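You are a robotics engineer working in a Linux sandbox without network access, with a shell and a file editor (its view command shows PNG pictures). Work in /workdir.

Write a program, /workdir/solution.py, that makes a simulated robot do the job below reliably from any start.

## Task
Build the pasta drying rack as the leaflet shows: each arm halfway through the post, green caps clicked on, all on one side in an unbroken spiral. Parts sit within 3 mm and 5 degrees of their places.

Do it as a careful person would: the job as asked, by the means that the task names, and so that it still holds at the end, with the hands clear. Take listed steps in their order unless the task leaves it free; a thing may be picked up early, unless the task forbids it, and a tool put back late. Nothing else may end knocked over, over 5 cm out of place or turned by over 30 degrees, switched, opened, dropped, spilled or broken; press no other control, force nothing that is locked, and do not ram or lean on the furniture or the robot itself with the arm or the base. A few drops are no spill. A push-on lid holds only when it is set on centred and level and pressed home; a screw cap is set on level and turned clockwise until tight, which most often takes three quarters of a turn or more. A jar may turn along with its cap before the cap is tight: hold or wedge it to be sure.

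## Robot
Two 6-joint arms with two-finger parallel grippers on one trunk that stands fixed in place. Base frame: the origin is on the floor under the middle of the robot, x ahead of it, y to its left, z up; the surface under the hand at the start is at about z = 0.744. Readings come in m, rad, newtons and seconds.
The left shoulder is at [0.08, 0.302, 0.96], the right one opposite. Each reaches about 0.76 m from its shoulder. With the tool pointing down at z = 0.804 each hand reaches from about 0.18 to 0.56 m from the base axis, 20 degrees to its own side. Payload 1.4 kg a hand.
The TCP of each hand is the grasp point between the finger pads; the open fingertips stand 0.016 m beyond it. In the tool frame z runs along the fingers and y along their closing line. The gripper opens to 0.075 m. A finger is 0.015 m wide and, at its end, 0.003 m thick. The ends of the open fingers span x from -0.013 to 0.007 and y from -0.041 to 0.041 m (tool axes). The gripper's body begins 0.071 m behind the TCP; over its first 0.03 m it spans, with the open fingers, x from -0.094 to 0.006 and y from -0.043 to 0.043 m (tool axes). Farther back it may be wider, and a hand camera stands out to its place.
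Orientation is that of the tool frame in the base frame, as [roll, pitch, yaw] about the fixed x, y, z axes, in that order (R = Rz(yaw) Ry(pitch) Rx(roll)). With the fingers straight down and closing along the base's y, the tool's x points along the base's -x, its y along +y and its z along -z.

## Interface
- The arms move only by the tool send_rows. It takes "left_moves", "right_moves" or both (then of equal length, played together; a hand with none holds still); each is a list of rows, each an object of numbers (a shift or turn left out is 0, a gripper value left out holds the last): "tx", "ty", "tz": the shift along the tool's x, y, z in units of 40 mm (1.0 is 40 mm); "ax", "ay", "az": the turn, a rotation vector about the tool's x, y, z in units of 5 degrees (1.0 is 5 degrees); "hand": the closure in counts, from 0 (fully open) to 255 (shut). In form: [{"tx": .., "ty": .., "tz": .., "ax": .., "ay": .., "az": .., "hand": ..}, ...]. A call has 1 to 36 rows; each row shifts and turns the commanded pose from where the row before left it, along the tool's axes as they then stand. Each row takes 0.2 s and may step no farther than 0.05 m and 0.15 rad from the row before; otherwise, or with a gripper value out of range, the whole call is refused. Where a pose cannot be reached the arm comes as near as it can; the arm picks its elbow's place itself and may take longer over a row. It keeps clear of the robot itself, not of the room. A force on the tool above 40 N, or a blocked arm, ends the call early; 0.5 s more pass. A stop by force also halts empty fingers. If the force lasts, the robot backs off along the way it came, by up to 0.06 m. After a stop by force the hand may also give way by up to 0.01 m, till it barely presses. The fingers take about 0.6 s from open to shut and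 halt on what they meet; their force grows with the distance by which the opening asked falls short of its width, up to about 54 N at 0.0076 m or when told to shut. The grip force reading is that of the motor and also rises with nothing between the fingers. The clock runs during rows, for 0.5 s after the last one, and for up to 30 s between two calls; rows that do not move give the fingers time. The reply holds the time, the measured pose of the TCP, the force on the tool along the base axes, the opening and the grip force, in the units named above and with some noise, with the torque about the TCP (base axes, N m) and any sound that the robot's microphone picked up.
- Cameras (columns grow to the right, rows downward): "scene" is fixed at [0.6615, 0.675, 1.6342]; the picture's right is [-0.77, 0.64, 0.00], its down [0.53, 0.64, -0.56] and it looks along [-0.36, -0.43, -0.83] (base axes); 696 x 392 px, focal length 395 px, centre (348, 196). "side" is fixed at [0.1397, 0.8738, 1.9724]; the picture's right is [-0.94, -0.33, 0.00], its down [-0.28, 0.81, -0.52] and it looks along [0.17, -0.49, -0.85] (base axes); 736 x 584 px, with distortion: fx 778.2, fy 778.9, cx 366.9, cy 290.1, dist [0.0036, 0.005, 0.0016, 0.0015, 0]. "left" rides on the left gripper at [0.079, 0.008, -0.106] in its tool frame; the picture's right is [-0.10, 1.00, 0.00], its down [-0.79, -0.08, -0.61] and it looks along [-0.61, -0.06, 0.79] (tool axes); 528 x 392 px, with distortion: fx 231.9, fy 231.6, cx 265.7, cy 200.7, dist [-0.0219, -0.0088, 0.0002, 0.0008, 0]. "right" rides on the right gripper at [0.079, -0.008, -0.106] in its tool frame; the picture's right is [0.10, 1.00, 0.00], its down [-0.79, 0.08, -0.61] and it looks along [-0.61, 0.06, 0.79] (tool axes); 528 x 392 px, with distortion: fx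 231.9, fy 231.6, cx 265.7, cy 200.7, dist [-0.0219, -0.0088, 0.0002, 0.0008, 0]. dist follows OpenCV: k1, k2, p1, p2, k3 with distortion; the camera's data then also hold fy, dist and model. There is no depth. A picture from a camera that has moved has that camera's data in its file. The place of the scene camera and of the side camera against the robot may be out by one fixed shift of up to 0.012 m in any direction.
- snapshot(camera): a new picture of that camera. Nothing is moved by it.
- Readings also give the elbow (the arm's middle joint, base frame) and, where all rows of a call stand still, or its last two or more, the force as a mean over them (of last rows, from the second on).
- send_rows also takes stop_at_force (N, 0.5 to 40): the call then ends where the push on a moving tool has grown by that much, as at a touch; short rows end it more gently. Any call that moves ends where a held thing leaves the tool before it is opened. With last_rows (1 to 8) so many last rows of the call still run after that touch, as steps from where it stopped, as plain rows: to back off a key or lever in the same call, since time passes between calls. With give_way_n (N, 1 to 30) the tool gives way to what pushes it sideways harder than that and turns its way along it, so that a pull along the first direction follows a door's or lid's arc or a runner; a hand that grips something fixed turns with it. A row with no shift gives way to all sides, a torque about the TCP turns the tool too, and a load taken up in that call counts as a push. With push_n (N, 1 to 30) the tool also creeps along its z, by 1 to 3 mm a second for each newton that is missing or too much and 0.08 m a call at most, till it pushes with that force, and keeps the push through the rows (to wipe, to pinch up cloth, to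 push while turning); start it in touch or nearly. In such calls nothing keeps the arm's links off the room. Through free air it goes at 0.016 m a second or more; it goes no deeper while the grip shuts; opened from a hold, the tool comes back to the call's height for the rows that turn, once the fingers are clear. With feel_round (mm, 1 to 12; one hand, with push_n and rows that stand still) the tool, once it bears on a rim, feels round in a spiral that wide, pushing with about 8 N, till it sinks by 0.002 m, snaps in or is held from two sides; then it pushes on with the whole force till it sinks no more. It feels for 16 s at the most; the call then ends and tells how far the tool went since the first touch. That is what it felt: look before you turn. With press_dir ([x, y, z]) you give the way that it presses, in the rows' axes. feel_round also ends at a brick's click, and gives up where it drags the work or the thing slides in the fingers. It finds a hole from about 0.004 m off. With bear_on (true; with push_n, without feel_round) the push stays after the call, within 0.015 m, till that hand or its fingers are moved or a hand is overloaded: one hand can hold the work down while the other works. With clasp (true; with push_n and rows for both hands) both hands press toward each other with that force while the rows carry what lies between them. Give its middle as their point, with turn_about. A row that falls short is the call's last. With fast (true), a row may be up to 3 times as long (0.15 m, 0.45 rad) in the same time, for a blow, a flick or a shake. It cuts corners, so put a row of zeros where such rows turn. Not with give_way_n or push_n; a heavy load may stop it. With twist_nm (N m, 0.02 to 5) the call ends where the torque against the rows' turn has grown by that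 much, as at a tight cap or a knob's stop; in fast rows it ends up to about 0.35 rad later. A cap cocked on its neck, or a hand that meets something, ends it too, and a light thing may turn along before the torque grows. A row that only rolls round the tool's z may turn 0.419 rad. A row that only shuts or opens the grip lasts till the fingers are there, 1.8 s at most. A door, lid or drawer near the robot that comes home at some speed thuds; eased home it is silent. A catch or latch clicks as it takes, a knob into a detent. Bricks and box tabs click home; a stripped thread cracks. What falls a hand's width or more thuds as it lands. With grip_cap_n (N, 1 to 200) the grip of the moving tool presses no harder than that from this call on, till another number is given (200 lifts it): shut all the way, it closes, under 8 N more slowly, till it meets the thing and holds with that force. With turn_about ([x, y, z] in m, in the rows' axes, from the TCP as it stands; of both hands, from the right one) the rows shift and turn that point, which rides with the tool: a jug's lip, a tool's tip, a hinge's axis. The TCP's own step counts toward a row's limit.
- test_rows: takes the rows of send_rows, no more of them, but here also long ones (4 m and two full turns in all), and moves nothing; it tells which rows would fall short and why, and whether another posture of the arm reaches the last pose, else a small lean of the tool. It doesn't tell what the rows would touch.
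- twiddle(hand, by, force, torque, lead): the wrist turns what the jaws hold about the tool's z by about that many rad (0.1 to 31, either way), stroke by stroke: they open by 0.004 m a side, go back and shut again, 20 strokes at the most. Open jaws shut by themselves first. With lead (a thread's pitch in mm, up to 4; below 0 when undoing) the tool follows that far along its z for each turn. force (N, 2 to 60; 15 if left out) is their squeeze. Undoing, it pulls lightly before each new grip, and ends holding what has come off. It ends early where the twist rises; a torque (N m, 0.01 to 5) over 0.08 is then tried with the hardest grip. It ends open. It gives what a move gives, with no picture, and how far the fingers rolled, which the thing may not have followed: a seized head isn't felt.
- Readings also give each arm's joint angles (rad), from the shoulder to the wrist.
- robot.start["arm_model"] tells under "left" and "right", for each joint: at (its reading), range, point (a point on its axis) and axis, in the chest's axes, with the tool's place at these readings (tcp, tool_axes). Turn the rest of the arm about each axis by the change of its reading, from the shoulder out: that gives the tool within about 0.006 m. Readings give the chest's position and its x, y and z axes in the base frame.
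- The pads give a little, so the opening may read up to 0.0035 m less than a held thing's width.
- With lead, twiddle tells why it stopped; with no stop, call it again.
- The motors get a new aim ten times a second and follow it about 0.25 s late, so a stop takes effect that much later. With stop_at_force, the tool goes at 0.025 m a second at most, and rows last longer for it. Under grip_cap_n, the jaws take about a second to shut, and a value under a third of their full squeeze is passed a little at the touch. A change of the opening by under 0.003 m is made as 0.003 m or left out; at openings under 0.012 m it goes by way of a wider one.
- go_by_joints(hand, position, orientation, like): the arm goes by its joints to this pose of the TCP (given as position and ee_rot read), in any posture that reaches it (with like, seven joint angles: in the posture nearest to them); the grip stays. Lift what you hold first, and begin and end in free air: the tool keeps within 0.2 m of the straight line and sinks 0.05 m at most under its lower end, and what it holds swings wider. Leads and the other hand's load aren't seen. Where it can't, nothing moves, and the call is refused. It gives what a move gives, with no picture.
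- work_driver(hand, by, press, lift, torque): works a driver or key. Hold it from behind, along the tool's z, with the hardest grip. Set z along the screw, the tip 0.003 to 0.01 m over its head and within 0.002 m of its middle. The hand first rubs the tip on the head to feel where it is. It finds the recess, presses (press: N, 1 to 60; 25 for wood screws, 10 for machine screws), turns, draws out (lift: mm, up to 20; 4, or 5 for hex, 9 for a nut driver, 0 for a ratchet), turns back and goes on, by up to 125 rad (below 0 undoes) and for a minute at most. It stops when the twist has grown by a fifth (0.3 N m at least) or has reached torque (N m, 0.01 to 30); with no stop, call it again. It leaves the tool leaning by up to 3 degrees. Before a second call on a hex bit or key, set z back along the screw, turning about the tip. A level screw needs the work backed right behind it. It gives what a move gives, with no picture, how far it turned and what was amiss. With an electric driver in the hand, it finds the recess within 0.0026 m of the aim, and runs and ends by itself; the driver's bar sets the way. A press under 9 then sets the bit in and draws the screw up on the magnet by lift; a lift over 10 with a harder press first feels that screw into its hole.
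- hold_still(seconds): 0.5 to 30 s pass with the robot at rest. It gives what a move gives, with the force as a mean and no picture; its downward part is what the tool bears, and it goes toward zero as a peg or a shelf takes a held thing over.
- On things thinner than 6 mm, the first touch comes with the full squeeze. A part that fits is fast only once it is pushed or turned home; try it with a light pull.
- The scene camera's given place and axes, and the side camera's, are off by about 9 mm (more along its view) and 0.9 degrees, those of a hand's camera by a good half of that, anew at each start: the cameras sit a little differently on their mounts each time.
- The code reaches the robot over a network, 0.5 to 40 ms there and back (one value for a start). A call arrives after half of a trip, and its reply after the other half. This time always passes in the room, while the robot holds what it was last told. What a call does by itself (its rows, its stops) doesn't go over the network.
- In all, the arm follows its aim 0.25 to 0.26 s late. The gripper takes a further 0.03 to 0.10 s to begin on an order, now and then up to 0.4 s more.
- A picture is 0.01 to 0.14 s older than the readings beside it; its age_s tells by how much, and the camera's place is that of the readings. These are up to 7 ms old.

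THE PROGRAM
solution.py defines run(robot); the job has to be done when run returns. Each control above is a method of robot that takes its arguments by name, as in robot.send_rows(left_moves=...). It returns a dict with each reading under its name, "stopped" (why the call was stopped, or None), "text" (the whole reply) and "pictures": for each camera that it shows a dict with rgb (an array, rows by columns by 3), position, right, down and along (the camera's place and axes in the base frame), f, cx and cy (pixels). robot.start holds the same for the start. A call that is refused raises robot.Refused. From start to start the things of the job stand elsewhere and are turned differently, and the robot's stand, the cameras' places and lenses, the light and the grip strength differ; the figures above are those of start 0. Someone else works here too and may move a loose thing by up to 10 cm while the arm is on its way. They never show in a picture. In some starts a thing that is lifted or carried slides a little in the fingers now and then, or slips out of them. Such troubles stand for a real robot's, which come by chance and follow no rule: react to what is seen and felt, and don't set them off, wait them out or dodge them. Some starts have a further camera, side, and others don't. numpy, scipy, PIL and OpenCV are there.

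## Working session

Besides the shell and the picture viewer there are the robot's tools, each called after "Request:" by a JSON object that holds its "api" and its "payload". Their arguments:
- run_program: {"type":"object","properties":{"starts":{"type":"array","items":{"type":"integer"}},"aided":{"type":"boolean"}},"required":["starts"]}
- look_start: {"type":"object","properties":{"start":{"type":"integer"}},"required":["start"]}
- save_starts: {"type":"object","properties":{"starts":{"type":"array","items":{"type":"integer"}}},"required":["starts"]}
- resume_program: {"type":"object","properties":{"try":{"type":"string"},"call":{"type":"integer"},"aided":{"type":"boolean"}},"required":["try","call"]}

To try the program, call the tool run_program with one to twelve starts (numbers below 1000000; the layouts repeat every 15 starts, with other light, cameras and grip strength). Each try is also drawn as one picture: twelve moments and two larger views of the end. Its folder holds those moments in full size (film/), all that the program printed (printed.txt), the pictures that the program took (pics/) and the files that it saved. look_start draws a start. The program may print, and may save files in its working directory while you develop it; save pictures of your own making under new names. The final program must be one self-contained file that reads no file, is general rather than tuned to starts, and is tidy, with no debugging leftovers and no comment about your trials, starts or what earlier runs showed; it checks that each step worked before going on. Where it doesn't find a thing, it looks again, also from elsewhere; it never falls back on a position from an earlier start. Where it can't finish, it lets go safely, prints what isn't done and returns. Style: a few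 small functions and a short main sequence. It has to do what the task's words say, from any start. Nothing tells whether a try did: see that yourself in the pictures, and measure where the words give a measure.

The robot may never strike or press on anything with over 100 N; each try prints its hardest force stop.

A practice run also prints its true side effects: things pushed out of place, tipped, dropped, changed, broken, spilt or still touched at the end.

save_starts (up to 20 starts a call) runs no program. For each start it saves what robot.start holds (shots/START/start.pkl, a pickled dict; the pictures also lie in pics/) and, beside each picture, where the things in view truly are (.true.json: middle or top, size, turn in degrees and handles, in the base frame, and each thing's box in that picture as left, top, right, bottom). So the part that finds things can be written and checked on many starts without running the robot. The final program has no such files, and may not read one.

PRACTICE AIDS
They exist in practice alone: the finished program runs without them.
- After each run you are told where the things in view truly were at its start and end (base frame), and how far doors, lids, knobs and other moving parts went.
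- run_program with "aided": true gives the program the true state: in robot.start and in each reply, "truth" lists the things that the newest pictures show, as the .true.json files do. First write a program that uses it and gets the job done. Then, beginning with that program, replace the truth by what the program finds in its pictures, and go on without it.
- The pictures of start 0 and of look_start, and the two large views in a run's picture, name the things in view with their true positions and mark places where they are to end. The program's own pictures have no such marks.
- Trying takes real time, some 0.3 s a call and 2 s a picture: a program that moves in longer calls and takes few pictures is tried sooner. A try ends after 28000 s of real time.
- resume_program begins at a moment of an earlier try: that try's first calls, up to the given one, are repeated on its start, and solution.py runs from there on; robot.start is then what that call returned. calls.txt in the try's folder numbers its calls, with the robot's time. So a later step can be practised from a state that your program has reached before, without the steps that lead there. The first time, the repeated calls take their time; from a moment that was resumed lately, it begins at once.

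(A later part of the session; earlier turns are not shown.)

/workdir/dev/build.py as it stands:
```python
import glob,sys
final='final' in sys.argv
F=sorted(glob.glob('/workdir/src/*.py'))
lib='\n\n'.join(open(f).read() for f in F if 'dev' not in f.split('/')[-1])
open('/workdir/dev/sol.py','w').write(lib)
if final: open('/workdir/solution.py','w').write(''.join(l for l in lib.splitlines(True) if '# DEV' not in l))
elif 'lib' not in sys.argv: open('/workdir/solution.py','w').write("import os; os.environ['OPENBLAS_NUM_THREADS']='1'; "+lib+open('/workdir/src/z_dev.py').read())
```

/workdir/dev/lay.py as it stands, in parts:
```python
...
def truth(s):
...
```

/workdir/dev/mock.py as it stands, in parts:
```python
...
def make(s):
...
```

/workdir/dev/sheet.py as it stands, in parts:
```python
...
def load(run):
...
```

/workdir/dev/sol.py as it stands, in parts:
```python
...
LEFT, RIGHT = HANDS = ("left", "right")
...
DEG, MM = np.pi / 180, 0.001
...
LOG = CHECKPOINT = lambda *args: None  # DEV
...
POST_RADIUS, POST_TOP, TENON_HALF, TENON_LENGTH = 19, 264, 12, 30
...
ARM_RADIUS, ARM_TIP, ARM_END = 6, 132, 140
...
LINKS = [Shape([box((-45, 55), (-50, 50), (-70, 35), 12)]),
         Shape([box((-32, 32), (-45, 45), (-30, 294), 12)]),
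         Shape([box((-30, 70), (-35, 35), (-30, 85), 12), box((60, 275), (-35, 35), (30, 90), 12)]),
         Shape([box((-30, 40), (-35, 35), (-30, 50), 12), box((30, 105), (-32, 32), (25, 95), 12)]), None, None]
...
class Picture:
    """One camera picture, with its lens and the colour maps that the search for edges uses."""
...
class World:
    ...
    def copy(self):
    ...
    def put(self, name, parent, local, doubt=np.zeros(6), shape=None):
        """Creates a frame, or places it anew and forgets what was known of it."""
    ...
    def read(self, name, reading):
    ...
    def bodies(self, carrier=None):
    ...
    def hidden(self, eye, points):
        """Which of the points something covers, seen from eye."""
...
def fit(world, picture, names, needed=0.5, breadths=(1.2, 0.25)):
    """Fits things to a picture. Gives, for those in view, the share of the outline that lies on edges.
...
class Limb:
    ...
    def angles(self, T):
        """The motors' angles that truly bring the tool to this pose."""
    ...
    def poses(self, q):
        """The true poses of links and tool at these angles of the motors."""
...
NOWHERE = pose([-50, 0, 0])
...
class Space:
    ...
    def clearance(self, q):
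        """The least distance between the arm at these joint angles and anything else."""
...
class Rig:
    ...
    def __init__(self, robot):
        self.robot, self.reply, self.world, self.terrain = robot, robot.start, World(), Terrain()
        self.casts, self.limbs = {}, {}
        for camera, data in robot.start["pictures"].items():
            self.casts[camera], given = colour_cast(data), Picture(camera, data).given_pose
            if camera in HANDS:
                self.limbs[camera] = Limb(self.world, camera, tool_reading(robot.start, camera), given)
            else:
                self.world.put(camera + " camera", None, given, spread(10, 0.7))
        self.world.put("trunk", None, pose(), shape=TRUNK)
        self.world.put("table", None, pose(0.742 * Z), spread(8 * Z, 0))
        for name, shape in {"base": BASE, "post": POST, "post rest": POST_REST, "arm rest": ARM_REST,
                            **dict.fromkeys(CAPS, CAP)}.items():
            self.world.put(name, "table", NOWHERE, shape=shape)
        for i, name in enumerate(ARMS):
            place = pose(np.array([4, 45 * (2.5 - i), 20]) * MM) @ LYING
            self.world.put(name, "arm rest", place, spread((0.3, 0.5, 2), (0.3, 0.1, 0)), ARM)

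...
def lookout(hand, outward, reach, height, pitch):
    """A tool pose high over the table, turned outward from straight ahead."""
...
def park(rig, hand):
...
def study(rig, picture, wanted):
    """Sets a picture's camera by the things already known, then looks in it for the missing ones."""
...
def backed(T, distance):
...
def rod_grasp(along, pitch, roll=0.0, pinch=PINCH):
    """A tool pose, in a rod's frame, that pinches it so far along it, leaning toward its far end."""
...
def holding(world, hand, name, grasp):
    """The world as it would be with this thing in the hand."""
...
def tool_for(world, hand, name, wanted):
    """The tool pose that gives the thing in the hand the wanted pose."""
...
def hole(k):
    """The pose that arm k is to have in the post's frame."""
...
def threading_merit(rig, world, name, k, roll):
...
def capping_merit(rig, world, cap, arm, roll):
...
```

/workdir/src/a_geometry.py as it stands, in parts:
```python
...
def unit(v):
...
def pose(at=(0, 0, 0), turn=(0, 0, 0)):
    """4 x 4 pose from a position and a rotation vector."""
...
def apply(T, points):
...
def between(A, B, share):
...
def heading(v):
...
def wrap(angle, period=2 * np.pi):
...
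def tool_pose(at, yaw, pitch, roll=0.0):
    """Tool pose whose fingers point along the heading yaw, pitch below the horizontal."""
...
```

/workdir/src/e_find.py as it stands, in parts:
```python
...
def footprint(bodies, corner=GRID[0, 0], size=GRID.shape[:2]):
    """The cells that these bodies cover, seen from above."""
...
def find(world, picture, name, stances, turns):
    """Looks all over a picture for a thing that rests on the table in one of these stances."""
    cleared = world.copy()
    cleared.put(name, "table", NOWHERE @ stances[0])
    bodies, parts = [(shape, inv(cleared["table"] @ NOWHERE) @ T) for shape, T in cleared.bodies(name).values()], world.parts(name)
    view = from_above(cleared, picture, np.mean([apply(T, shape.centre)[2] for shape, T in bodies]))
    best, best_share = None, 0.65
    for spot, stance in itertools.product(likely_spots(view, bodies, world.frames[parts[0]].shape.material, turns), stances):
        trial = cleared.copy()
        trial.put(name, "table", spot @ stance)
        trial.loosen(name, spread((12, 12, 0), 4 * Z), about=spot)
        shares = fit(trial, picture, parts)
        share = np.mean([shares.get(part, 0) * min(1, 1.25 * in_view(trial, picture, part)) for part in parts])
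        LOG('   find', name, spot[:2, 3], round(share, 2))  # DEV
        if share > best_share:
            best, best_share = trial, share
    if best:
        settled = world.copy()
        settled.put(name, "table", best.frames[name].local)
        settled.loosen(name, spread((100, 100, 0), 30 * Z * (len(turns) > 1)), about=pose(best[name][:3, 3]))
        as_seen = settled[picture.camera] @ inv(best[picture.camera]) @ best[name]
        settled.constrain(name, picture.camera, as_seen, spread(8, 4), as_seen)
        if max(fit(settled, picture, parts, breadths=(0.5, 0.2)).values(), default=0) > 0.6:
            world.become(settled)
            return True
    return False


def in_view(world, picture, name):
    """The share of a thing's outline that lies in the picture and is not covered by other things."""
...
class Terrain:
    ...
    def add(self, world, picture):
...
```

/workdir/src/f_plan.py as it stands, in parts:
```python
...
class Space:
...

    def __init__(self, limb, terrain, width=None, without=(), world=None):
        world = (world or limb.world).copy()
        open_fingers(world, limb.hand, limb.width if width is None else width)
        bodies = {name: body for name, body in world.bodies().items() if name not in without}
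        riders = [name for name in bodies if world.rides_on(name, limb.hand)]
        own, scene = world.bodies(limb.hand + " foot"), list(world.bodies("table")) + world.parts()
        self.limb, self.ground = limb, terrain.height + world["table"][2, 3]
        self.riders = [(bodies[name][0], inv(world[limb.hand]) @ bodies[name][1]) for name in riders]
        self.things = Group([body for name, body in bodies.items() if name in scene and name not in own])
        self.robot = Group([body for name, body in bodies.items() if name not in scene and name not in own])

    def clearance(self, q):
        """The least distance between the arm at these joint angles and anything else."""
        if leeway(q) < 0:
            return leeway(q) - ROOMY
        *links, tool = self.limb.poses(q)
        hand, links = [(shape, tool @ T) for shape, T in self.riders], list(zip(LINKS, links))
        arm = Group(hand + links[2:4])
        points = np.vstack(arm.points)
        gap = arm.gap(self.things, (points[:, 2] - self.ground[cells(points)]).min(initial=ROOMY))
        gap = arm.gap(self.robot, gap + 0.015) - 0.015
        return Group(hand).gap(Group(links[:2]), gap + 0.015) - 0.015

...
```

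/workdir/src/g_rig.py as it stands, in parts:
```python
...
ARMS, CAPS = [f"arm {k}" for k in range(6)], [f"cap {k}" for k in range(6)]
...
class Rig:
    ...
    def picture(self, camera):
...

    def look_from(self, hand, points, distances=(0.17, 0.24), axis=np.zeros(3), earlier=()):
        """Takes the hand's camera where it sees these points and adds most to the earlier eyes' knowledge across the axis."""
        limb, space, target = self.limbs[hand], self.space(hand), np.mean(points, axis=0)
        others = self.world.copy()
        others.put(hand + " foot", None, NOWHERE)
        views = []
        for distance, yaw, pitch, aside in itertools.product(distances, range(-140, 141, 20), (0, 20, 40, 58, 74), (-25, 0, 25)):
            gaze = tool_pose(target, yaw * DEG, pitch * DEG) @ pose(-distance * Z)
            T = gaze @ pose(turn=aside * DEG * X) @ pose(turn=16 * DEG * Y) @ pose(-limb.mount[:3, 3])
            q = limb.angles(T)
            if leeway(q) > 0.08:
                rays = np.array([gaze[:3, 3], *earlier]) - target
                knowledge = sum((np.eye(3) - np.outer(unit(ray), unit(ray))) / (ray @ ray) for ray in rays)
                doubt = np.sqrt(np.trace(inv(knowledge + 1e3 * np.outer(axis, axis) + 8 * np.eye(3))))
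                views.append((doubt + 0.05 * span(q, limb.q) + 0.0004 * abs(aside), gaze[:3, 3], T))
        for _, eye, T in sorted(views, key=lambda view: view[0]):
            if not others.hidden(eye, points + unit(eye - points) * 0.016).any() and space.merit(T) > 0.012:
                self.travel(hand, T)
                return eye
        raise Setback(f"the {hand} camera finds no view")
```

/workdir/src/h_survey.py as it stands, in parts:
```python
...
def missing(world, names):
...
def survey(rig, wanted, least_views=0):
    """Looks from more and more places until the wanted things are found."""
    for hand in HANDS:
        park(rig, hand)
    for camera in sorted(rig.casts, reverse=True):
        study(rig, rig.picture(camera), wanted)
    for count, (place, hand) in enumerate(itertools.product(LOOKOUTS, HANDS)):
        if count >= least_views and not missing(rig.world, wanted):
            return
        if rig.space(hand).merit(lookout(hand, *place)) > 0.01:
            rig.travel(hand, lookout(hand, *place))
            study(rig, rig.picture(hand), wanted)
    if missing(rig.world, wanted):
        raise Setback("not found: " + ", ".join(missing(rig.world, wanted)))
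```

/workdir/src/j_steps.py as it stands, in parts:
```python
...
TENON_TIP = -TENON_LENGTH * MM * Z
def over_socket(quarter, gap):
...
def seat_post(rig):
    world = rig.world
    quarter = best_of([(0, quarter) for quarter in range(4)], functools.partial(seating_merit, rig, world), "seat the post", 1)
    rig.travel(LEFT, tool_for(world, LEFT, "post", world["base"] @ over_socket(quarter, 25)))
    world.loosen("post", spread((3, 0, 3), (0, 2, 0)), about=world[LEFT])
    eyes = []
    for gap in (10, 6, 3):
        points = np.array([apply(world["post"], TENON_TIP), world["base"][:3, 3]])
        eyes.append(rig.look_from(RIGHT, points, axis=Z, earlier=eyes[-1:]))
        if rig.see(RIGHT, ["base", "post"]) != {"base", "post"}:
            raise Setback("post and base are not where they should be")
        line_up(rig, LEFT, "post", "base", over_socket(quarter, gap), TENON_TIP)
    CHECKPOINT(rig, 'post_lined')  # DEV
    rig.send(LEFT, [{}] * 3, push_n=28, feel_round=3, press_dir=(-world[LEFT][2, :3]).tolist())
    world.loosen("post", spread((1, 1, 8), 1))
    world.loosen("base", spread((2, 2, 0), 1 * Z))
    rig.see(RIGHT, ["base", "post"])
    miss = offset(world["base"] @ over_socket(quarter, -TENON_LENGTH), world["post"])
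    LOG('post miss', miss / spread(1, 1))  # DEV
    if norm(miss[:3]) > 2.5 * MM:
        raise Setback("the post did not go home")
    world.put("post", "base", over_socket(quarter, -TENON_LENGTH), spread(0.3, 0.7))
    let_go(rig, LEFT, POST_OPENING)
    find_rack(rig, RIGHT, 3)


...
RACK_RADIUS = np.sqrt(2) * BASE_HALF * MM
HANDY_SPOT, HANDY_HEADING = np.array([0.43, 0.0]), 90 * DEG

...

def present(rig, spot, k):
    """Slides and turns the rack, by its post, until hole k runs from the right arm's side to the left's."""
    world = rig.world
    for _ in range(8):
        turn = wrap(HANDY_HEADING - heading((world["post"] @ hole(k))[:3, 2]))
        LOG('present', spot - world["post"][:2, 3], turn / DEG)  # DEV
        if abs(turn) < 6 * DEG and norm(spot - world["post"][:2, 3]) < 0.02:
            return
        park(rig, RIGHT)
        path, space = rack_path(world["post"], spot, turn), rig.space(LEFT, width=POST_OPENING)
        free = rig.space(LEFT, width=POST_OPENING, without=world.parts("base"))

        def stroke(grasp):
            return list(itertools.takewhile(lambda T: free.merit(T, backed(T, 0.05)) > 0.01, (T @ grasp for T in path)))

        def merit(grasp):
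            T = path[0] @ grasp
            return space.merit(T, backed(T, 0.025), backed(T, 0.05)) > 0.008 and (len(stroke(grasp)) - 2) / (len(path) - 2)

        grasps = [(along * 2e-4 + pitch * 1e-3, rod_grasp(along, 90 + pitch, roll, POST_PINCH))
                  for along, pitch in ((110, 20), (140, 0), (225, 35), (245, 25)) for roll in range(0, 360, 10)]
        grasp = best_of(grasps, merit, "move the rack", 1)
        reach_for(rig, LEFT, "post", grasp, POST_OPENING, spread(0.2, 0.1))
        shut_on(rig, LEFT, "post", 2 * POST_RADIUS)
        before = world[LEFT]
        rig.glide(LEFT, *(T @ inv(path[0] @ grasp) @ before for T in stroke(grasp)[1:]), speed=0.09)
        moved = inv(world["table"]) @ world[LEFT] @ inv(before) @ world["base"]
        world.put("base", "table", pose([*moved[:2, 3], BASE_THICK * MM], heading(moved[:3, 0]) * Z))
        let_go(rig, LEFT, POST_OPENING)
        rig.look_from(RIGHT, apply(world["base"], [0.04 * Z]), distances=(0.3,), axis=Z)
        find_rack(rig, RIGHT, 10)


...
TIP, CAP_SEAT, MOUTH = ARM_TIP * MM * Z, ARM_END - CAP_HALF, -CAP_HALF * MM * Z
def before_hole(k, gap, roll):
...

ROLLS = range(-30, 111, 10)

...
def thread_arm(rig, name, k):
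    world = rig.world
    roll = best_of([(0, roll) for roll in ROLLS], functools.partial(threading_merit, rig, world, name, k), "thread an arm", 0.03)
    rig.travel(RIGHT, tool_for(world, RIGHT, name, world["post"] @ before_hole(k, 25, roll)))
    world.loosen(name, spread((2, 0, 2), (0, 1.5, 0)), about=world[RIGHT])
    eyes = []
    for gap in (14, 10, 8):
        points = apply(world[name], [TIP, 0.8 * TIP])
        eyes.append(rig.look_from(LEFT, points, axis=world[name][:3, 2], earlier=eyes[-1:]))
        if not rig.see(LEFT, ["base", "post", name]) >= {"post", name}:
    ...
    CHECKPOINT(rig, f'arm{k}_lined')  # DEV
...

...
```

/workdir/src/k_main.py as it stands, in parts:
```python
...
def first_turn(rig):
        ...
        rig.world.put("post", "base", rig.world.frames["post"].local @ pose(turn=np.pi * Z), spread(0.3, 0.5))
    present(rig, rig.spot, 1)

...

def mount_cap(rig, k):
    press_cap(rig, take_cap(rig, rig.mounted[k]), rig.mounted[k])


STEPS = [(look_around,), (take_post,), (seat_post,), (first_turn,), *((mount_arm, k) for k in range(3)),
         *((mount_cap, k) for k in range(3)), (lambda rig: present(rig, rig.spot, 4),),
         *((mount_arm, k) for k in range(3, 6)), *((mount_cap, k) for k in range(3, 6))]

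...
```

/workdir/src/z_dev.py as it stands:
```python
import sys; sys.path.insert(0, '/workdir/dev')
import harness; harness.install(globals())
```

```bash
cd /workdir && python3 - <<'E'
s=open('src/g_rig.py').read()
s=s.replace('''    def look_from(self, hand, points, distances=(0.17, 0.24), axis=np.zeros(3), earlier=()):
        """Takes the hand's camera where it sees these points and adds most to the earlier eyes' knowledge across the axis."""
        limb, space, target = self.limbs[hand], self.space(hand), np.mean(points, axis=0)
        others = self.world.copy()
        others.put(hand + " foot", None, NOWHERE)
''','''    def look_from(self, hand, name, points, distances=(0.17, 0.24), earlier=()):
        """Takes a hand's camera where it sees these points of a rod, across the rod and the earlier views."""
        points, axis = apply(self.world[name], points), self.world[name][:3, 2]
        limb, space, target = self.limbs[hand], self.space(hand), points.mean(0)
        others = self.world.copy()
        others.put(hand + " foot", None, NOWHERE)
        others.frames[name].shape = None
''').replace("others.hidden(eye, points + unit(eye - points) * 0.016)","others.hidden(eye, points)")
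s=s.replace("+ 0.0004 * abs(aside), gaze","+ 0.0004 * abs(aside) + 0.05 * (gaze[:3, 2] @ axis) ** 2, gaze")
open('src/g_rig.py','w').write(s)
s=open('src/j_steps.py').read()
s=s.replace('''        points = np.array([apply(world["post"], TENON_TIP), world["base"][:3, 3]])
        eyes.append(rig.look_from(RIGHT, points, axis=Z, earlier=eyes[-1:]))''','''        eyes.append(rig.look_from(RIGHT, "post", [TENON_TIP], earlier=eyes[-1:]))''')
s=s.replace('''rig.look_from(RIGHT, apply(world["base"], [0.04 * Z]), distances=(0.3,), axis=Z)''','''rig.look_from(RIGHT, "post", [0.02 * Z], distances=(0.3,))''')
s=s.replace('''        points = apply(world[name], [TIP, 0.8 * TIP])
        eyes.append(rig.look_from(LEFT, points, axis=world[name][:3, 2], earlier=eyes[-1:]))''','''        eyes.append(rig.look_from(LEFT, name, [TIP, 0.8 * TIP], earlier=eyes[-1:]))''')
open('src/j_steps.py','w').write(s)
E
python3 dev/build.py lib; cd dev; timeout 550 python3 mock.py "[30]" v
```

```text
STEP 0 0 0 spot [0.43 0.  ] 0.01857864018641181 0.21499999 
STEP 1 5 0   best take the post (14, 0) 
STEP 2 14 0   best seat the post (25, 0) post miss [ 0.09 -0.03 -0.    0.   -0.01 -0.  ] 
STEP 3 36 3 present [ 0.03 -0.02] -27.496349140316973   best move the rack (1000, 42) present [0. 0.] 0.24039525354681676 
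STEP 4 59 5   best take an arm (16, 4)   best thread an arm (24, 0) 
STEP 5 98 8   best take an arm (16, 4)   best thread an arm (21, 0) 
STEP 6 140 12
30 step 6 no way to take an arm @mount_arm>take_arm>best_of t 140 calls 71 cpu 12 [array([0.43, 0.  , 0.02, 0.21])]
```

```bash
cd /workdir/dev && cat > t9.py <<'E'
from mock import *
rig=make(30); w=rig.world; park(rig,LEFT); park(rig,RIGHT); w.put('arm rest','table',NOWHERE); rig.terrain.height*=0
for c in CAPS: w.put(c,'table',NOWHERE)
w.put('post','base',pose()); TH=range(45,151,15); print(list(TH))
for spot in eval(sys.argv[1]):
  for k in (2,5):
    A=[];B=[]
    for th in TH:
        w.put('base','table',pose([*spot,.036],(th*DEG-HOLE_TURNS[k])*Z))
        for j in range(6): w.put(ARMS[j],*(('post',hole(j)) if j<k else ('table',NOWHERE)))
        A.append(max((round(min(threading_merit(rig,holding(w,RIGHT,ARMS[k],rod_grasp(s,p)),ARMS[k],k,r),.03)/MM),s,p,r) for s in(-100,-129) for p in(45,60,75) for r in range(0,101,20)))
        w.put(ARMS[k],'post',hole(k))
        B.append([max(round(capping_merit(rig,holding(w,LEFT,'cap 0',tool_pose((0,0,0),0,p*DEG)@pose(-PINCH)),'cap 0',ARMS[k],r)/MM) for r in range(0,360,20)) for p in(80,60,40)])
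    print(spot,k,' '.join(f'{a[0]}({a[2]},{a[3]})' for a in A),' cap',' '.join('/'.join(str(max(x,-1)) for x in b) for b in B))
E
(python3 t9.py "[(.4,0),(.45,0),(.43,.13)]" > ../tmp/o1 & python3 t9.py "[(.5,0),(.5,-.08)]" > ../tmp/o2; wait; cat ../tmp/o1 ../tmp/o2)
```

```text
[45, 60, 75, 90, 105, 120, 135, 150]
(0.4, 0) 2 13(75,40) 30(75,0) 30(75,0) 30(60,0) 3(75,0) -93(75,0) -103(75,0) -107(75,0)  cap -1/-1/16 -1/-1/16 -1/16/16 16/16/16 16/16/16 -1/-1/-1 -1/-1/-1 -1/-1/-1
(0.4, 0) 5 20(60,20) 30(60,0) 22(60,0) 1(60,0) -101(60,0) -114(75,0) -119(75,0) -122(75,0)  cap -1/-1/16 -1/-1/16 -1/16/16 14/16/16 16/16/16 5/11/-1 -1/-1/-1 -1/-1/-1
(0.45, 0) 2 28(60,60) 30(75,0) 30(75,0) 25(60,0) -88(75,0) -93(75,0) -98(75,0) -103(75,0)  cap -1/-1/11 -1/-1/16 -1/16/16 15/16/16 16/16/16 -1/-1/3 -1/1/0 -1/4/-1
(0.45, 0) 5 26(60,40) 30(60,0) 24(60,0) -62(60,0) -106(75,0) -109(75,0) -114(75,0) -117(75,0)  cap -1/-1/11 -1/-1/16 -1/16/16 11/16/16 16/16/16 16/16/12 -1/1/1 -1/12/-1
(0.43, 0.13) 2 30(60,60) 30(45,60) 30(60,0) 30(60,0) -50(45,0) -78(75,0) -84(75,0) -91(75,0)  cap -1/-1/-1 -1/-1/16 -1/-1/16 -1/16/16 0/16/16 15/16/16 -1/-1/-1 -1/-1/-1
(0.43, 0.13) 5 30(60,60) 30(45,60) 30(60,0) 29(45,0) -95(75,0) -94(75,0) -99(75,0) -105(75,0)  cap -1/-1/-1 -1/-1/1 -1/-1/16 -1/16/16 -1/16/16 15/16/16 2/3/-1 -1/-1/-1
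[45, 60, 75, 90, 105, 120, 135, 150]
(0.5, 0) 2 30(45,60) 30(75,0) 30(60,0) 6(60,0) -83(75,0) -89(75,0) -95(75,0) -106(75,0)  cap -1/-1/-1 -1/-1/16 -1/16/16 15/16/16 16/16/16 12/16/12 -1/0/16 -1/2/-1
(0.5, 0) 5 30(45,60) 30(60,0) 23(45,0) -94(60,0) -99(75,0) -104(75,0) -109(75,0) -113(75,0)  cap -1/-1/-1 -1/-1/16 -1/16/16 10/16/16 16/16/16 16/16/16 16/16/16 10/16/-1
(0.5, -0.08) 2 30(75,0) 30(75,0) 30(60,0) -53(60,0) -92(75,0) -97(75,0) -102(75,0) -123(75,0)  cap -1/-1/-1 -1/7/16 -1/16/16 16/16/16 16/16/16 8/14/16 -1/14/10 -1/8/16
(0.5, -0.08) 5 30(60,0) 30(60,0) -43(60,0) -107(75,0) -108(75,0) -113(75,0) -117(75,0) -123(75,0)  cap -1/-1/-1 -1/7/16 -1/16/16 16/16/16 16/16/16 16/16/16 16/16/10 16/16/16
```

```bash
cd /workdir && sed -i 's/^ROLLS = range(-30, 111, 10)/ROLLS = range(-110, 51, 10)/' src/j_steps.py && python3 dev/build.py lib; cd dev; sed -i 's/for r in range(0,101,20)/for r in range(-90,41,15)/' t9.py; (python3 t9.py "[(.42,0),(.46,0),(.46,.13)]" > ../tmp/o1 & python3 t9.py "[(.5,0),(.53,0),(.5,-.08)]" > ../tmp/o2; wait; cat ../tmp/o1 ../tmp/o2)
```

```text
[45, 60, 75, 90, 105, 120, 135, 150]
(0.42, 0) 2 14(75,30) 30(75,0) 30(75,0) 30(75,-15) 17(75,-45) 2(75,-60) -6(60,-90) -10(75,-90)  cap -1/-1/16 -1/-1/16 -1/16/16 16/16/16 16/16/16 -1/-1/-1 -1/-1/-1 -1/-1/-1
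(0.42, 0) 5 24(60,30) 30(75,-15) 30(75,-15) 30(75,-15) 20(75,-30) 2(75,-60) -6(60,-90) -10(75,-90)  cap -1/-1/11 -1/-1/16 -1/16/16 14/16/16 16/16/16 15/16/3 -1/1/-1 -1/-1/-1
(0.46, 0) 2 24(60,30) 30(75,0) 30(75,0) 30(75,-15) 18(75,-45) 2(75,-60) -6(60,-90) -10(75,-90)  cap -1/-1/11 -1/-1/16 -1/16/16 15/16/16 16/16/16 -1/4/5 -1/1/4 -1/4/-1
(0.46, 0) 5 28(60,15) 30(75,-15) 30(75,-15) 30(60,-15) 20(75,-30) 2(75,-60) -6(60,-90) -10(75,-90)  cap -1/-1/11 -1/-1/16 -1/16/16 10/16/16 16/16/16 16/16/15 -1/2/9 -1/16/-1
(0.46, 0.13) 2 30(75,30) 30(75,-15) 30(75,-15) 30(75,-15) 30(60,-15) 20(75,-30) 9(45,-90) -9(75,-75)  cap -1/-1/-1 -1/-1/16 -1/-1/16 -1/16/16 10/16/16 14/16/16 -1/-1/-1 -1/-1/-1
(0.46, 0.13) 5 30(60,30) 30(60,0) 30(60,-15) 30(60,-15) 30(60,-30) 19(75,-45) 9(45,-90) -9(75,-75)  cap -1/-1/-1 -1/-1/10 -1/-1/16 -1/16/16 -1/16/16 14/16/16 11/13/2 -1/-1/-1
[45, 60, 75, 90, 105, 120, 135, 150]
(0.5, 0) 2 30(75,0) 30(75,0) 30(75,-15) 30(75,-15) 19(75,-45) 5(45,-90) -6(60,-90) -10(75,-90)  cap -1/-1/-1 -1/-1/16 -1/16/16 15/16/16 16/16/16 12/16/12 -1/0/16 -1/2/-1
(0.5, 0) 5 30(60,30) 30(60,0) 30(60,-15) 30(60,-30) 20(75,-30) 5(45,-90) -6(60,-90) -10(75,-90)  cap -1/-1/-1 -1/-1/16 -1/16/16 10/16/16 16/16/16 16/16/16 16/16/16 10/16/-1
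(0.53, 0) 2 30(75,0) 30(75,-15) 30(75,-15) 30(75,-15) 19(75,-45) 7(45,-90) -6(60,-90) -68(75,-90)  cap -1/-1/-1 -1/-1/16 -1/16/16 15/16/16 16/16/16 16/16/16 -1/3/16 -1/4/-1
(0.53, 0) 5 30(60,15) 30(60,0) 30(60,-15) 30(60,-30) 20(75,-30) 7(45,-90) -6(60,-90) -68(75,-90)  cap -1/-1/-1 -1/-1/16 -1/16/16 10/16/16 16/16/16 16/16/16 16/16/16 16/16/-1
(0.5, -0.08) 2 30(75,0) 30(75,0) 30(75,-15) 27(75,-15) 8(45,-90) -6(60,-90) -6(60,-90) -10(75,-90)  cap -1/-1/-1 -1/7/16 -1/16/16 16/16/16 16/16/16 8/14/16 -1/14/10 -1/8/16
(0.5, -0.08) 5 30(75,-15) 30(75,-15) 30(75,-15) 26(75,-30) 8(45,-90) -6(60,-90) -6(60,-90) -10(75,-90)  cap -1/-1/-1 -1/7/16 -1/16/16 16/16/16 16/16/16 16/16/16 16/16/10 16/16/16
```

```bash
cd /workdir && python3 - <<'E'
s=open('src/j_steps.py').read()
s=s.replace("HANDY_SPOT, HANDY_HEADING = np.array([0.43, 0.0]), 90 * DEG","HANDY_SPOT, FOR_ARMS, FOR_CAP = np.array([0.46, 0.02]), 72 * DEG, 98 * DEG")
s=s.replace("def present(rig, spot, k):","def present(rig, spot, k, direction):").replace("wrap(HANDY_HEADING - heading((world","wrap(direction - heading((world")
s=s.replace("((110, 20), (140, 0), (225, 35), (245, 25))","((110, 20), (140, 0), (225, 35), (245, 25), (262, 45))")
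open('src/j_steps.py','w').write(s)
s=open('src/k_main.py').read()
s=s.replace("HANDY_HEADING","FOR_ARMS").replace("rig.spot, 1)","rig.spot, 1, FOR_ARMS)").replace("rig.spot, 4)","rig.spot, 4, FOR_ARMS)")
s=s.replace('''def mount_cap(rig, k):
''','''def mount_cap(rig, k):
    if k % 3 == 0:
        present(rig, rig.spot, k, FOR_CAP)
''').replace("(mount_cap, k) for k in range(3))","(mount_cap, k) for k in (2, 1, 0))").replace("(mount_cap, k) for k in range(3, 6))","(mount_cap, k) for k in (5, 4, 3))")
open('src/k_main.py','w').write(s)
E
python3 dev/build.py; cd dev; (timeout 550 python3 mock.py "[30,10,9]" > ../tmp/o1 & timeout 550 python3 mock.py "[32,1,3]" > ../tmp/o2; wait; cat ../tmp/o1 ../tmp/o2)
```

```text
30 step 4 the left arm finds no clear way @mount_arm>thread_arm>park>travel>route t 96 calls 54 cpu 13 [array([0.46, 0.01, 0.01, 0.24])]
32 step 15 no way to take a cap @mount_cap>take_cap>best_of t 552 calls 282 cpu 38 [array([0.46, 0.02, 0.01, 0.23])]Traceback (most recent call last):
  File "/workdir/dev/mock.py", line 45, in <module>
    t=time.time(); rig=make(s); Rig.see=see; Rig.send=send; sol.shut_on=shut; L=[]
                       ~~~~^^^
  File "/workdir/dev/mock.py", line 30, in make
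    if t['name']=='arm end cap' and min(norm(w[c][:3,3]-t['centre']) for c in CAPS)>.025: w.put(missing(w,CAPS)[0],'table',pose([*t['centre'][:2],.011]))
                                                                                                ~~~~~~~~~~~~~~~^^^
IndexError: list index out of range
Traceback (most recent call last):
  File "/workdir/dev/mock.py", line 45, in <module>
    t=time.time(); rig=make(s); Rig.see=see; Rig.send=send; sol.shut_on=shut; L=[]
                       ~~~~^^^
  File "/workdir/dev/mock.py", line 30, in make
    if t['name']=='arm end cap' and min(norm(w[c][:3,3]-t['centre']) for c in CAPS)>.025: w.put(missing(w,CAPS)[0],'table',pose([*t['centre'][:2],.011]))
                                                                                                ~~~~~~~~~~~~~~~^^^
IndexError: list index out of range
```

```bash
cd /workdir/dev; python3 t7.py "[10,1,5,80]" 2>&1 | cut -c1-400; cat > t10.py <<'E'
from mock import *
rig=make(30); w=rig.world; park(rig,LEFT); park(rig,RIGHT); sp=rig.space(LEFT)
print([round(sp.clearance(rig.limbs[LEFT].angles(lookout(LEFT,*p)))/MM) for p in LOOKOUTS+[(20,.23,1.06,76)]])
for s in(10,1): print(s,[t['centre'] for t in truth(s) if t['name']=='arm end cap'])
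E
python3 t10.py
```

```text
[0.12, 0.25, 0.25, 0.13, 0.14, 0.24, 0.11]
10 6 ['pc', '', '', ''] [-0. -4. -2.  0.] {} roll 0
1 6 ['pcc', '', '', ''] [ 6. -6. -3.  0.] {} roll 0
5 5 ['abpccccc', '', '', ''] [ 6. -3. -4.  0.] {'post': array([  83., -649.,    0.,  177.])} roll 0
80 5 ['', '', '', ''] [ 1. -0. -3.  0.] {} roll 0
[40, 40, 40, 40, 40, 40, 40]
10 [[0.652, 0.273, 0.754], [0.482, 0.384, 0.754], [0.362, 0.113, 0.754], [0.302, 0.12, 0.754], [0.426, 0.146, 0.754], [0.504, 0.156, 0.754]]
1 [[0.403, 0.265, 0.751], [0.552, 0.29, 0.751], [0.624, 0.331, 0.751], [0.278, 0.054, 0.751], [0.486, 0.299, 0.751], [0.593, 0.21, 0.751]]
```

```bash
cd /workdir/dev; cat > t10.py <<'E'
from t7 import *
s=10; st=pickle.load(open(f'/workdir/shots/{s}/start.pkl','rb')); th=truth(s); rig=Rig(types.SimpleNamespace(start=st))
for c in sorted(rig.casts,reverse=True):
    study(rig,Picture(c,st['pictures'][c],rig.casts[c]),AS_LAID_OUT); print(c,[rig.world[c][:2,3].round(3).tolist() for c in CAPS])
from mock import *
import mock
rig=make(30); Rig.see=see; Rig.send=send; sol.shut_on=shut; sol.survey=lambda rig,*a,**k:[park(rig,h) for h in HANDS]
try:
    for step,*a in STEPS: step(rig,*a)
except Setback:
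    sp=rig.space(LEFT); l=rig.limbs[LEFT]; g=l.angles(lookout(LEFT,20,.23,1.06,76)); print(l.q/DEG,g/DEG,rig.world[LEFT][:3,3],rig.world[RIGHT][:3,3],[round(sp.clearance(q)/MM) for q in np.linspace(l.q,g,20)])
E
python3 t10.py
```

```text
side [[0.294, 0.134], [0.497, 0.173], [0.354, 0.128], [0.418, 0.161], [0.497, 0.173], [-50.0, 0.0]]
scene [[0.307, 0.122], [0.51, 0.158], [0.367, 0.115], [0.432, 0.148], [0.51, 0.158], [0.307, 0.122]]
right [[0.306, 0.118], [0.509, 0.154], [0.366, 0.111], [0.431, 0.144], [0.509, 0.154], [0.306, 0.118]]
left [[0.301, 0.117], [0.504, 0.152], [0.361, 0.109], [0.425, 0.142], [0.504, 0.152], [0.301, 0.117]]
[-20.87  20.84  20.01  31.08 -75.1   72.64] [19.62 -8.74  3.55 82.78 -1.13  2.82] [0.36 0.03 0.94] [ 0.35 -0.04  0.92] [-26, -26, -24, -24, -23, -17, -10, -2, 9, 20, 32, 40, 40, 40, 40, 40, 40, 40, 40, 40]
```

```bash
cd /workdir && python3 - <<'E'
s=open('src/e_find.py').read()
s=s.replace("best, best_share = None, 0.65","best, best_share, taken = None, 0.7, footprint(cleared.bodies(\"table\").values())")
s=s.replace("        if share > best_share:\n","        if share > best_share and taken[footprint(trial.bodies(name).values())].mean() < 0.25:\n")
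open('src/e_find.py','w').write(s)
s=open('src/h_survey.py').read()
s=s.replace('''    world = rig.world
    for name in missing(world, wanted):
        if name not in CAPS or name == missing(world, CAPS)[0]:
            find(world, picture, name, *wanted[name])
    shares = fit(world, picture, world.parts())
    if max(shares.values(), default=0) >= 0.5:
        rig.terrain.add(world, picture)
''','''    world = rig.world
    shares = fit(world, picture, world.parts())
    camera_set = max(shares.values(), default=0) >= 0.5
    for name in wanted:
        parts, steep = world.parts(name), unit(world[picture.camera][:3, 3] - world[name][:3, 3])[2] > 0.6
        if camera_set and steep and np.mean([shares.get(part, 1) for part in parts]) < 0.4 and in_view(world, picture, parts[0]) > 0.7:
            LOG('   forget', name)  # DEV
            world.put(name, "table", NOWHERE)
    for name in missing(world, wanted):
        if name not in CAPS or name == missing(world, CAPS)[0]:
            camera_set |= find(world, picture, name, *wanted[name])
    if camera_set:
        rig.terrain.add(world, picture)
''').replace("for camera in sorted(rig.casts, reverse=True):","for camera in sorted(rig.casts, key=lambda camera: (camera in HANDS, camera)):")
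open('src/h_survey.py','w').write(s)
s=open('src/f_plan.py').read()
s=s.replace("without=(), world=None):","without=(), world=None, reserved=()):").replace("if name not in scene and name not in own])","if name not in scene and name not in own] + list(reserved))")
s=s.replace('''    def clearance(self, q):''','''    def swept(self, *poses):
        """The bodies of hand and forearm at these tool poses."""
        chains = [self.limb.poses(self.limb.angles(T)) for T in poses]
        return [body for *links, tool in chains
                for body in [(shape, tool @ T) for shape, T in self.riders] + list(zip(LINKS, links))[2:4]]

    def clearance(self, q):''')
open('src/f_plan.py','w').write(s)
s=open('src/g_rig.py').read()
s=s.replace("earlier=()):","earlier=(), reserved=()):").replace("self.limbs[hand], self.space(hand), points.mean(0)","self.limbs[hand], self.space(hand, reserved=reserved), points.mean(0)")
open('src/g_rig.py','w').write(s)
s=open('src/j_steps.py').read()
s=s.replace('''    eyes = []
    for gap in (10, 6, 3):''','''    home = tool_for(world, LEFT, "post", world["base"] @ over_socket(quarter, -TENON_LENGTH))
    eyes, way = [], rig.space(LEFT).swept(home, backed(home, 0.05))
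    for gap in (10, 6, 3):''').replace('''    eyes = []
    for gap in (14, 10, 8):''','''    home = tool_for(world, RIGHT, name, world["post"] @ before_hole(k, -ARM_TIP - POST_RADIUS, roll))
    eyes, way = [], rig.space(RIGHT).swept(between(world[RIGHT], home, 0.5), home, backed(home, 0.05))
    for gap in (14, 10, 8):''').replace("earlier=eyes[-1:])","earlier=eyes[-1:], reserved=way)")
open('src/j_steps.py','w').write(s)
E
sed -i 's/sorted(rig.casts,reverse=True)/["scene","side","left","right"]/' dev/mock.py dev/t7.py; rm tmp/mock*; python3 dev/build.py; cd dev; (timeout 550 python3 mock.py "[30,10,9,0]" > ../tmp/o1 & timeout 550 python3 mock.py "[1,3,7,35]" > ../tmp/o2; wait; cat ../tmp/o1 ../tmp/o2)
```

```text
30 step 4 the left camera finds no view @mount_arm>thread_arm>look_from t 72 calls 40 cpu 14 [array([0.46, 0.01, 0.01, 0.24])]
10 step 4 the left camera finds no view @mount_arm>thread_arm>look_from t 73 calls 40 cpu 14 [array([0.46, 0.02, 0.05, 0.23])]
9 step 14 no way to take a cap @mount_cap>take_cap>best_of t 508 calls 257 cpu 34 [array([0.46, 0.02, 0.01, 0.2 ])]
0 step 6 the left camera finds no view @mount_arm>thread_arm>look_from t 170 calls 89 cpu 18 [array([0.43, 0.12, 0.01, 0.22])]
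1 OK t 660 calls 339 cpu 42 [array([ 0.47, -0.04,  0.01,  0.23])]
3 OK t 652 calls 335 cpu 46 [array([0.46, 0.02, 0.02, 0.25])]
7 OK t 640 calls 339 cpu 39 [array([ 0.47, -0.03,  0.01,  0.16])]
35 OK t 650 calls 335 cpu 40 [array([0.46, 0.02, 0.05, 0.22])]
```

```bash
cd /workdir && sed -i 's/distances=(0.17, 0.24)/distances=(0.18, 0.23, 0.3)/' src/g_rig.py && python3 dev/build.py
```

```text
(no output)
```

Request:
{"api": "run_program", "payload": {"starts": [1,3,35,32], "aided": true}}

```text
start 1: the program ran to its end; ended at 66 s after 48 calls; force stops 0; side effects: rack post is still touched; picture: runs/011_start1/film.png
truly, at the start (base frame, m): drying rack base middle [0.481, -0.048, 0.758], turned -155.0 degrees; drying rack post middle [0.406, 0.14, 0.773], turned -87.0 degrees; drying rack arm middle [0.535, -0.258, 0.76], turned -105.0 degrees; drying rack arm middle [0.524, -0.302, 0.76], turned -105.0 degrees; drying rack arm middle [0.513, -0.345, 0.76], turned -105.0 degrees; drying rack arm middle [0.501, -0.389, 0.76], turned -105.0 degrees; drying rack arm middle [0.49, -0.432, 0.76], turned -105.0 degrees; drying rack arm middle [0.479, -0.475, 0.76], turned -105.0 degrees; arm end cap middle [0.403, 0.265, 0.751], turned -6.0 degrees; arm end cap middle [0.552, 0.29, 0.751], turned -41.0 degrees; arm end cap middle [0.624, 0.331, 0.751], turned -95.0 degrees; arm end cap middle [0.278, 0.054, 0.751], turned -65.0 degrees; arm end cap middle [0.486, 0.299, 0.751], turned 74.0 degrees; arm end cap middle [0.593, 0.21, 0.751], turned -97.0 degrees; post rest middle [0.415, 0.14, 0.756], turned -87.0 degrees; dowel rest middle [0.511, -0.368, 0.75], turned -105.0 degrees
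truly, at the end (base frame, m): drying rack base middle [0.481, -0.048, 0.758], turned -155.0 degrees; drying rack post middle [0.481, -0.045, 0.924], turned -155.0 degrees; drying rack arm middle [0.535, -0.258, 0.76], turned -105.0 degrees; drying rack arm middle [0.524, -0.302, 0.76], turned -105.0 degrees; drying rack arm middle [0.513, -0.345, 0.76], turned -105.0 degrees; drying rack arm middle [0.501, -0.389, 0.76], turned -105.0 degrees; drying rack arm middle [0.49, -0.432, 0.76], turned -105.0 degrees; drying rack arm middle [0.479, -0.475, 0.76], turned -105.0 degrees; arm end cap middle [0.403, 0.265, 0.751], turned -6.0 degrees; arm end cap middle [0.552, 0.29, 0.751], turned -41.0 degrees; arm end cap middle [0.624, 0.331, 0.751], turned -95.0 degrees; arm end cap middle [0.278, 0.054, 0.751], turned -65.0 degrees; arm end cap middle [0.486, 0.299, 0.751], turned 74.0 degrees; arm end cap middle [0.593, 0.21, 0.751], turned -97.0 degrees; post rest middle [0.415, 0.14, 0.756], turned -87.0 degrees; drying rack leaflet middle [0.763, -0.017, 0.873], turned -86.0 degrees
FAILED step 2 Setback('the right camera finds no view')

start 3: the program ran to its end; ended at 52 s after 36 calls; force stops 0; side effects: rack post is still touched; picture: runs/011_start3/film.png
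truly, at the start (base frame, m): drying rack base middle [0.483, 0.0, 0.755], turned -67.0 degrees; drying rack post middle [0.398, 0.228, 0.77], turned -104.0 degrees; drying rack arm middle [0.411, -0.216, 0.757], turned -94.0 degrees; drying rack arm middle [0.408, -0.26, 0.757], turned -94.0 degrees; drying rack arm middle [0.404, -0.304, 0.757], turned -94.0 degrees; drying rack arm middle [0.401, -0.35, 0.757], turned -94.0 degrees; drying rack arm middle [0.397, -0.394, 0.757], turned -94.0 degrees; drying rack arm middle [0.394, -0.439, 0.757], turned -94.0 degrees; arm end cap middle [0.496, 0.31, 0.748], turned -89.0 degrees; arm end cap middle [0.556, 0.324, 0.748], turned 138.0 degrees; arm end cap middle [0.304, 0.164, 0.748], turned 86.0 degrees; arm end cap middle [0.372, 0.407, 0.748], turned 28.0 degrees; arm end cap middle [0.443, 0.362, 0.748], turned -179.0 degrees; arm end cap middle [0.712, 0.296, 0.748], turned 152.0 degrees; dowel rest middle [0.406, -0.328, 0.747], turned -94.0 degrees; post rest middle [0.408, 0.225, 0.754], turned -104.0 degrees
truly, at the end (base frame, m): drying rack base middle [0.483, 0.0, 0.755], turned -67.0 degrees; drying rack post middle [0.482, 0.005, 0.924], turned -159.0 degrees; drying rack arm middle [0.411, -0.216, 0.757], turned -94.0 degrees; drying rack arm middle [0.408, -0.26, 0.757], turned -94.0 degrees; drying rack arm middle [0.404, -0.304, 0.757], turned -94.0 degrees; drying rack arm middle [0.401, -0.35, 0.757], turned -94.0 degrees; drying rack arm middle [0.397, -0.394, 0.757], turned -94.0 degrees; drying rack arm middle [0.394, -0.439, 0.757], turned -94.0 degrees; arm end cap middle [0.496, 0.31, 0.748], turned -89.0 degrees; arm end cap middle [0.556, 0.324, 0.748], turned 138.0 degrees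; arm end cap middle [0.304, 0.164, 0.748], turned 86.0 degrees; arm end cap middle [0.372, 0.407, 0.748], turned 28.0 degrees; arm end cap middle [0.443, 0.362, 0.748], turned -179.0 degrees; arm end cap middle [0.712, 0.296, 0.748], turned 152.0 degrees; dowel rest middle [0.406, -0.328, 0.747], turned -94.0 degrees; drying rack leaflet middle [0.756, 0.016, 0.87], turned -97.0 degrees
FAILED step 2 Setback('post and base are not where they should be')

start 35: the program ran to its end; ended at 87 s after 60 calls; force stops 0; side effects: rack post is still touched; picture: runs/011_start35/film.png
truly, at the start (base frame, m): drying rack base middle [0.515, 0.052, 0.751], turned 15.0 degrees; drying rack post middle [0.4, 0.277, 0.766], turned -93.0 degrees; drying rack arm middle [0.502, -0.189, 0.753], turned -96.0 degrees; drying rack arm middle [0.498, -0.234, 0.753], turned -96.0 degrees; drying rack arm middle [0.493, -0.278, 0.753], turned -96.0 degrees; drying rack arm middle [0.489, -0.323, 0.753], turned -96.0 degrees; drying rack arm middle [0.485, -0.367, 0.753], turned -96.0 degrees; drying rack arm middle [0.48, -0.412, 0.753], turned -96.0 degrees; arm end cap middle [0.532, 0.398, 0.744], turned 80.0 degrees; arm end cap middle [0.676, 0.334, 0.744], turned -147.0 degrees; arm end cap middle [0.636, 0.433, 0.744], turned -166.0 degrees; arm end cap middle [0.718, 0.259, 0.744], turned 112.0 degrees; arm end cap middle [0.466, 0.481, 0.744], turned -112.0 degrees; arm end cap middle [0.405, 0.393, 0.744], turned 169.0 degrees; post rest middle [0.409, 0.276, 0.75], turned -93.0 degrees; dowel rest middle [0.495, -0.301, 0.743], turned -96.0 degrees
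truly, at the end (base frame, m): drying rack base middle [0.515, 0.052, 0.751], turned 15.0 degrees; drying rack post middle [0.525, 0.056, 0.917], turned -169.0 degrees; drying rack arm middle [0.502, -0.189, 0.753], turned -96.0 degrees; drying rack arm middle [0.498, -0.234, 0.753], turned -96.0 degrees; drying rack arm middle [0.493, -0.278, 0.753], turned -96.0 degrees; drying rack arm middle [0.489, -0.323, 0.753], turned -96.0 degrees; drying rack arm middle [0.485, -0.367, 0.753], turned -96.0 degrees; drying rack arm middle [0.48, -0.412, 0.753], turned -96.0 degrees; arm end cap middle [0.532, 0.398, 0.744], turned 80.0 degrees; arm end cap middle [0.676, 0.334, 0.744], turned -147.0 degrees; arm end cap middle [0.636, 0.433, 0.744], turned -166.0 degrees; arm end cap middle [0.718, 0.259, 0.744], turned 112.0 degrees; arm end cap middle [0.466, 0.481, 0.744], turned -112.0 degrees; arm end cap middle [0.405, 0.393, 0.744], turned 169.0 degrees; drying rack leaflet middle [0.766, 0.01, 0.866], turned -92.0 degrees; post rest middle [0.409, 0.276, 0.75], turned -94.0 degrees
FAILED step 2 Setback('the post did not go home')

start 32: the program ran to its end; ended at 96 s after 63 calls; force stops 0; side effects: rack post is still touched; picture: runs/011_start32/film.png
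truly, at the start (base frame, m): drying rack base middle [0.47, -0.011, 0.754], turned 1.0 degrees; drying rack post middle [0.429, 0.196, 0.769], turned -86.0 degrees; drying rack arm middle [0.505, -0.178, 0.756], turned -81.0 degrees; drying rack arm middle [0.513, -0.222, 0.756], turned -81.0 degrees; drying rack arm middle [0.52, -0.266, 0.756], turned -81.0 degrees; drying rack arm middle [0.527, -0.311, 0.756], turned -81.0 degrees; drying rack arm middle [0.535, -0.355, 0.756], turned -81.0 degrees; drying rack arm middle [0.542, -0.399, 0.756], turned -81.0 degrees; arm end cap middle [0.361, 0.371, 0.747], turned -79.0 degrees; arm end cap middle [0.53, 0.271, 0.747], turned -48.0 degrees; arm end cap middle [0.33, 0.032, 0.747], turned -4.0 degrees; arm end cap middle [0.465, 0.273, 0.747], turned -153.0 degrees; arm end cap middle [0.501, 0.133, 0.747], turned 119.0 degrees; arm end cap middle [0.35, 0.125, 0.747], turned 39.0 degrees; brass grinder nut middle [0.477, -0.593, 0.745], turned -86.0 degrees; white burr ring middle [0.403, -0.693, 0.745], turned -86.0 degrees
truly, at the end (base frame, m): drying rack base middle [0.471, -0.013, 0.754], turned 2.0 degrees; drying rack post middle [0.471, -0.011, 0.893], turned -87.0 degrees; drying rack arm middle [0.505, -0.178, 0.756], turned -81.0 degrees; drying rack arm middle [0.513, -0.222, 0.756], turned -81.0 degrees; drying rack arm middle [0.52, -0.266, 0.756], turned -81.0 degrees; drying rack arm middle [0.527, -0.311, 0.756], turned -81.0 degrees; drying rack arm middle [0.535, -0.355, 0.756], turned -81.0 degrees; drying rack arm middle [0.542, -0.399, 0.756], turned -81.0 degrees; arm end cap middle [0.361, 0.371, 0.747], turned -79.0 degrees; arm end cap middle [0.53, 0.271, 0.747], turned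 -48.0 degrees; arm end cap middle [0.33, 0.032, 0.747], turned -4.0 degrees; arm end cap middle [0.465, 0.273, 0.747], turned -153.0 degrees; arm end cap middle [0.501, 0.133, 0.747], turned 119.0 degrees; arm end cap middle [0.35, 0.125, 0.747], turned 39.0 degrees; dowel rest middle [0.528, -0.288, 0.746], turned -81.0 degrees; post rest middle [0.438, 0.197, 0.753], turned -86.0 degrees
FAILED step 2 Setback('the post did not go home')
```

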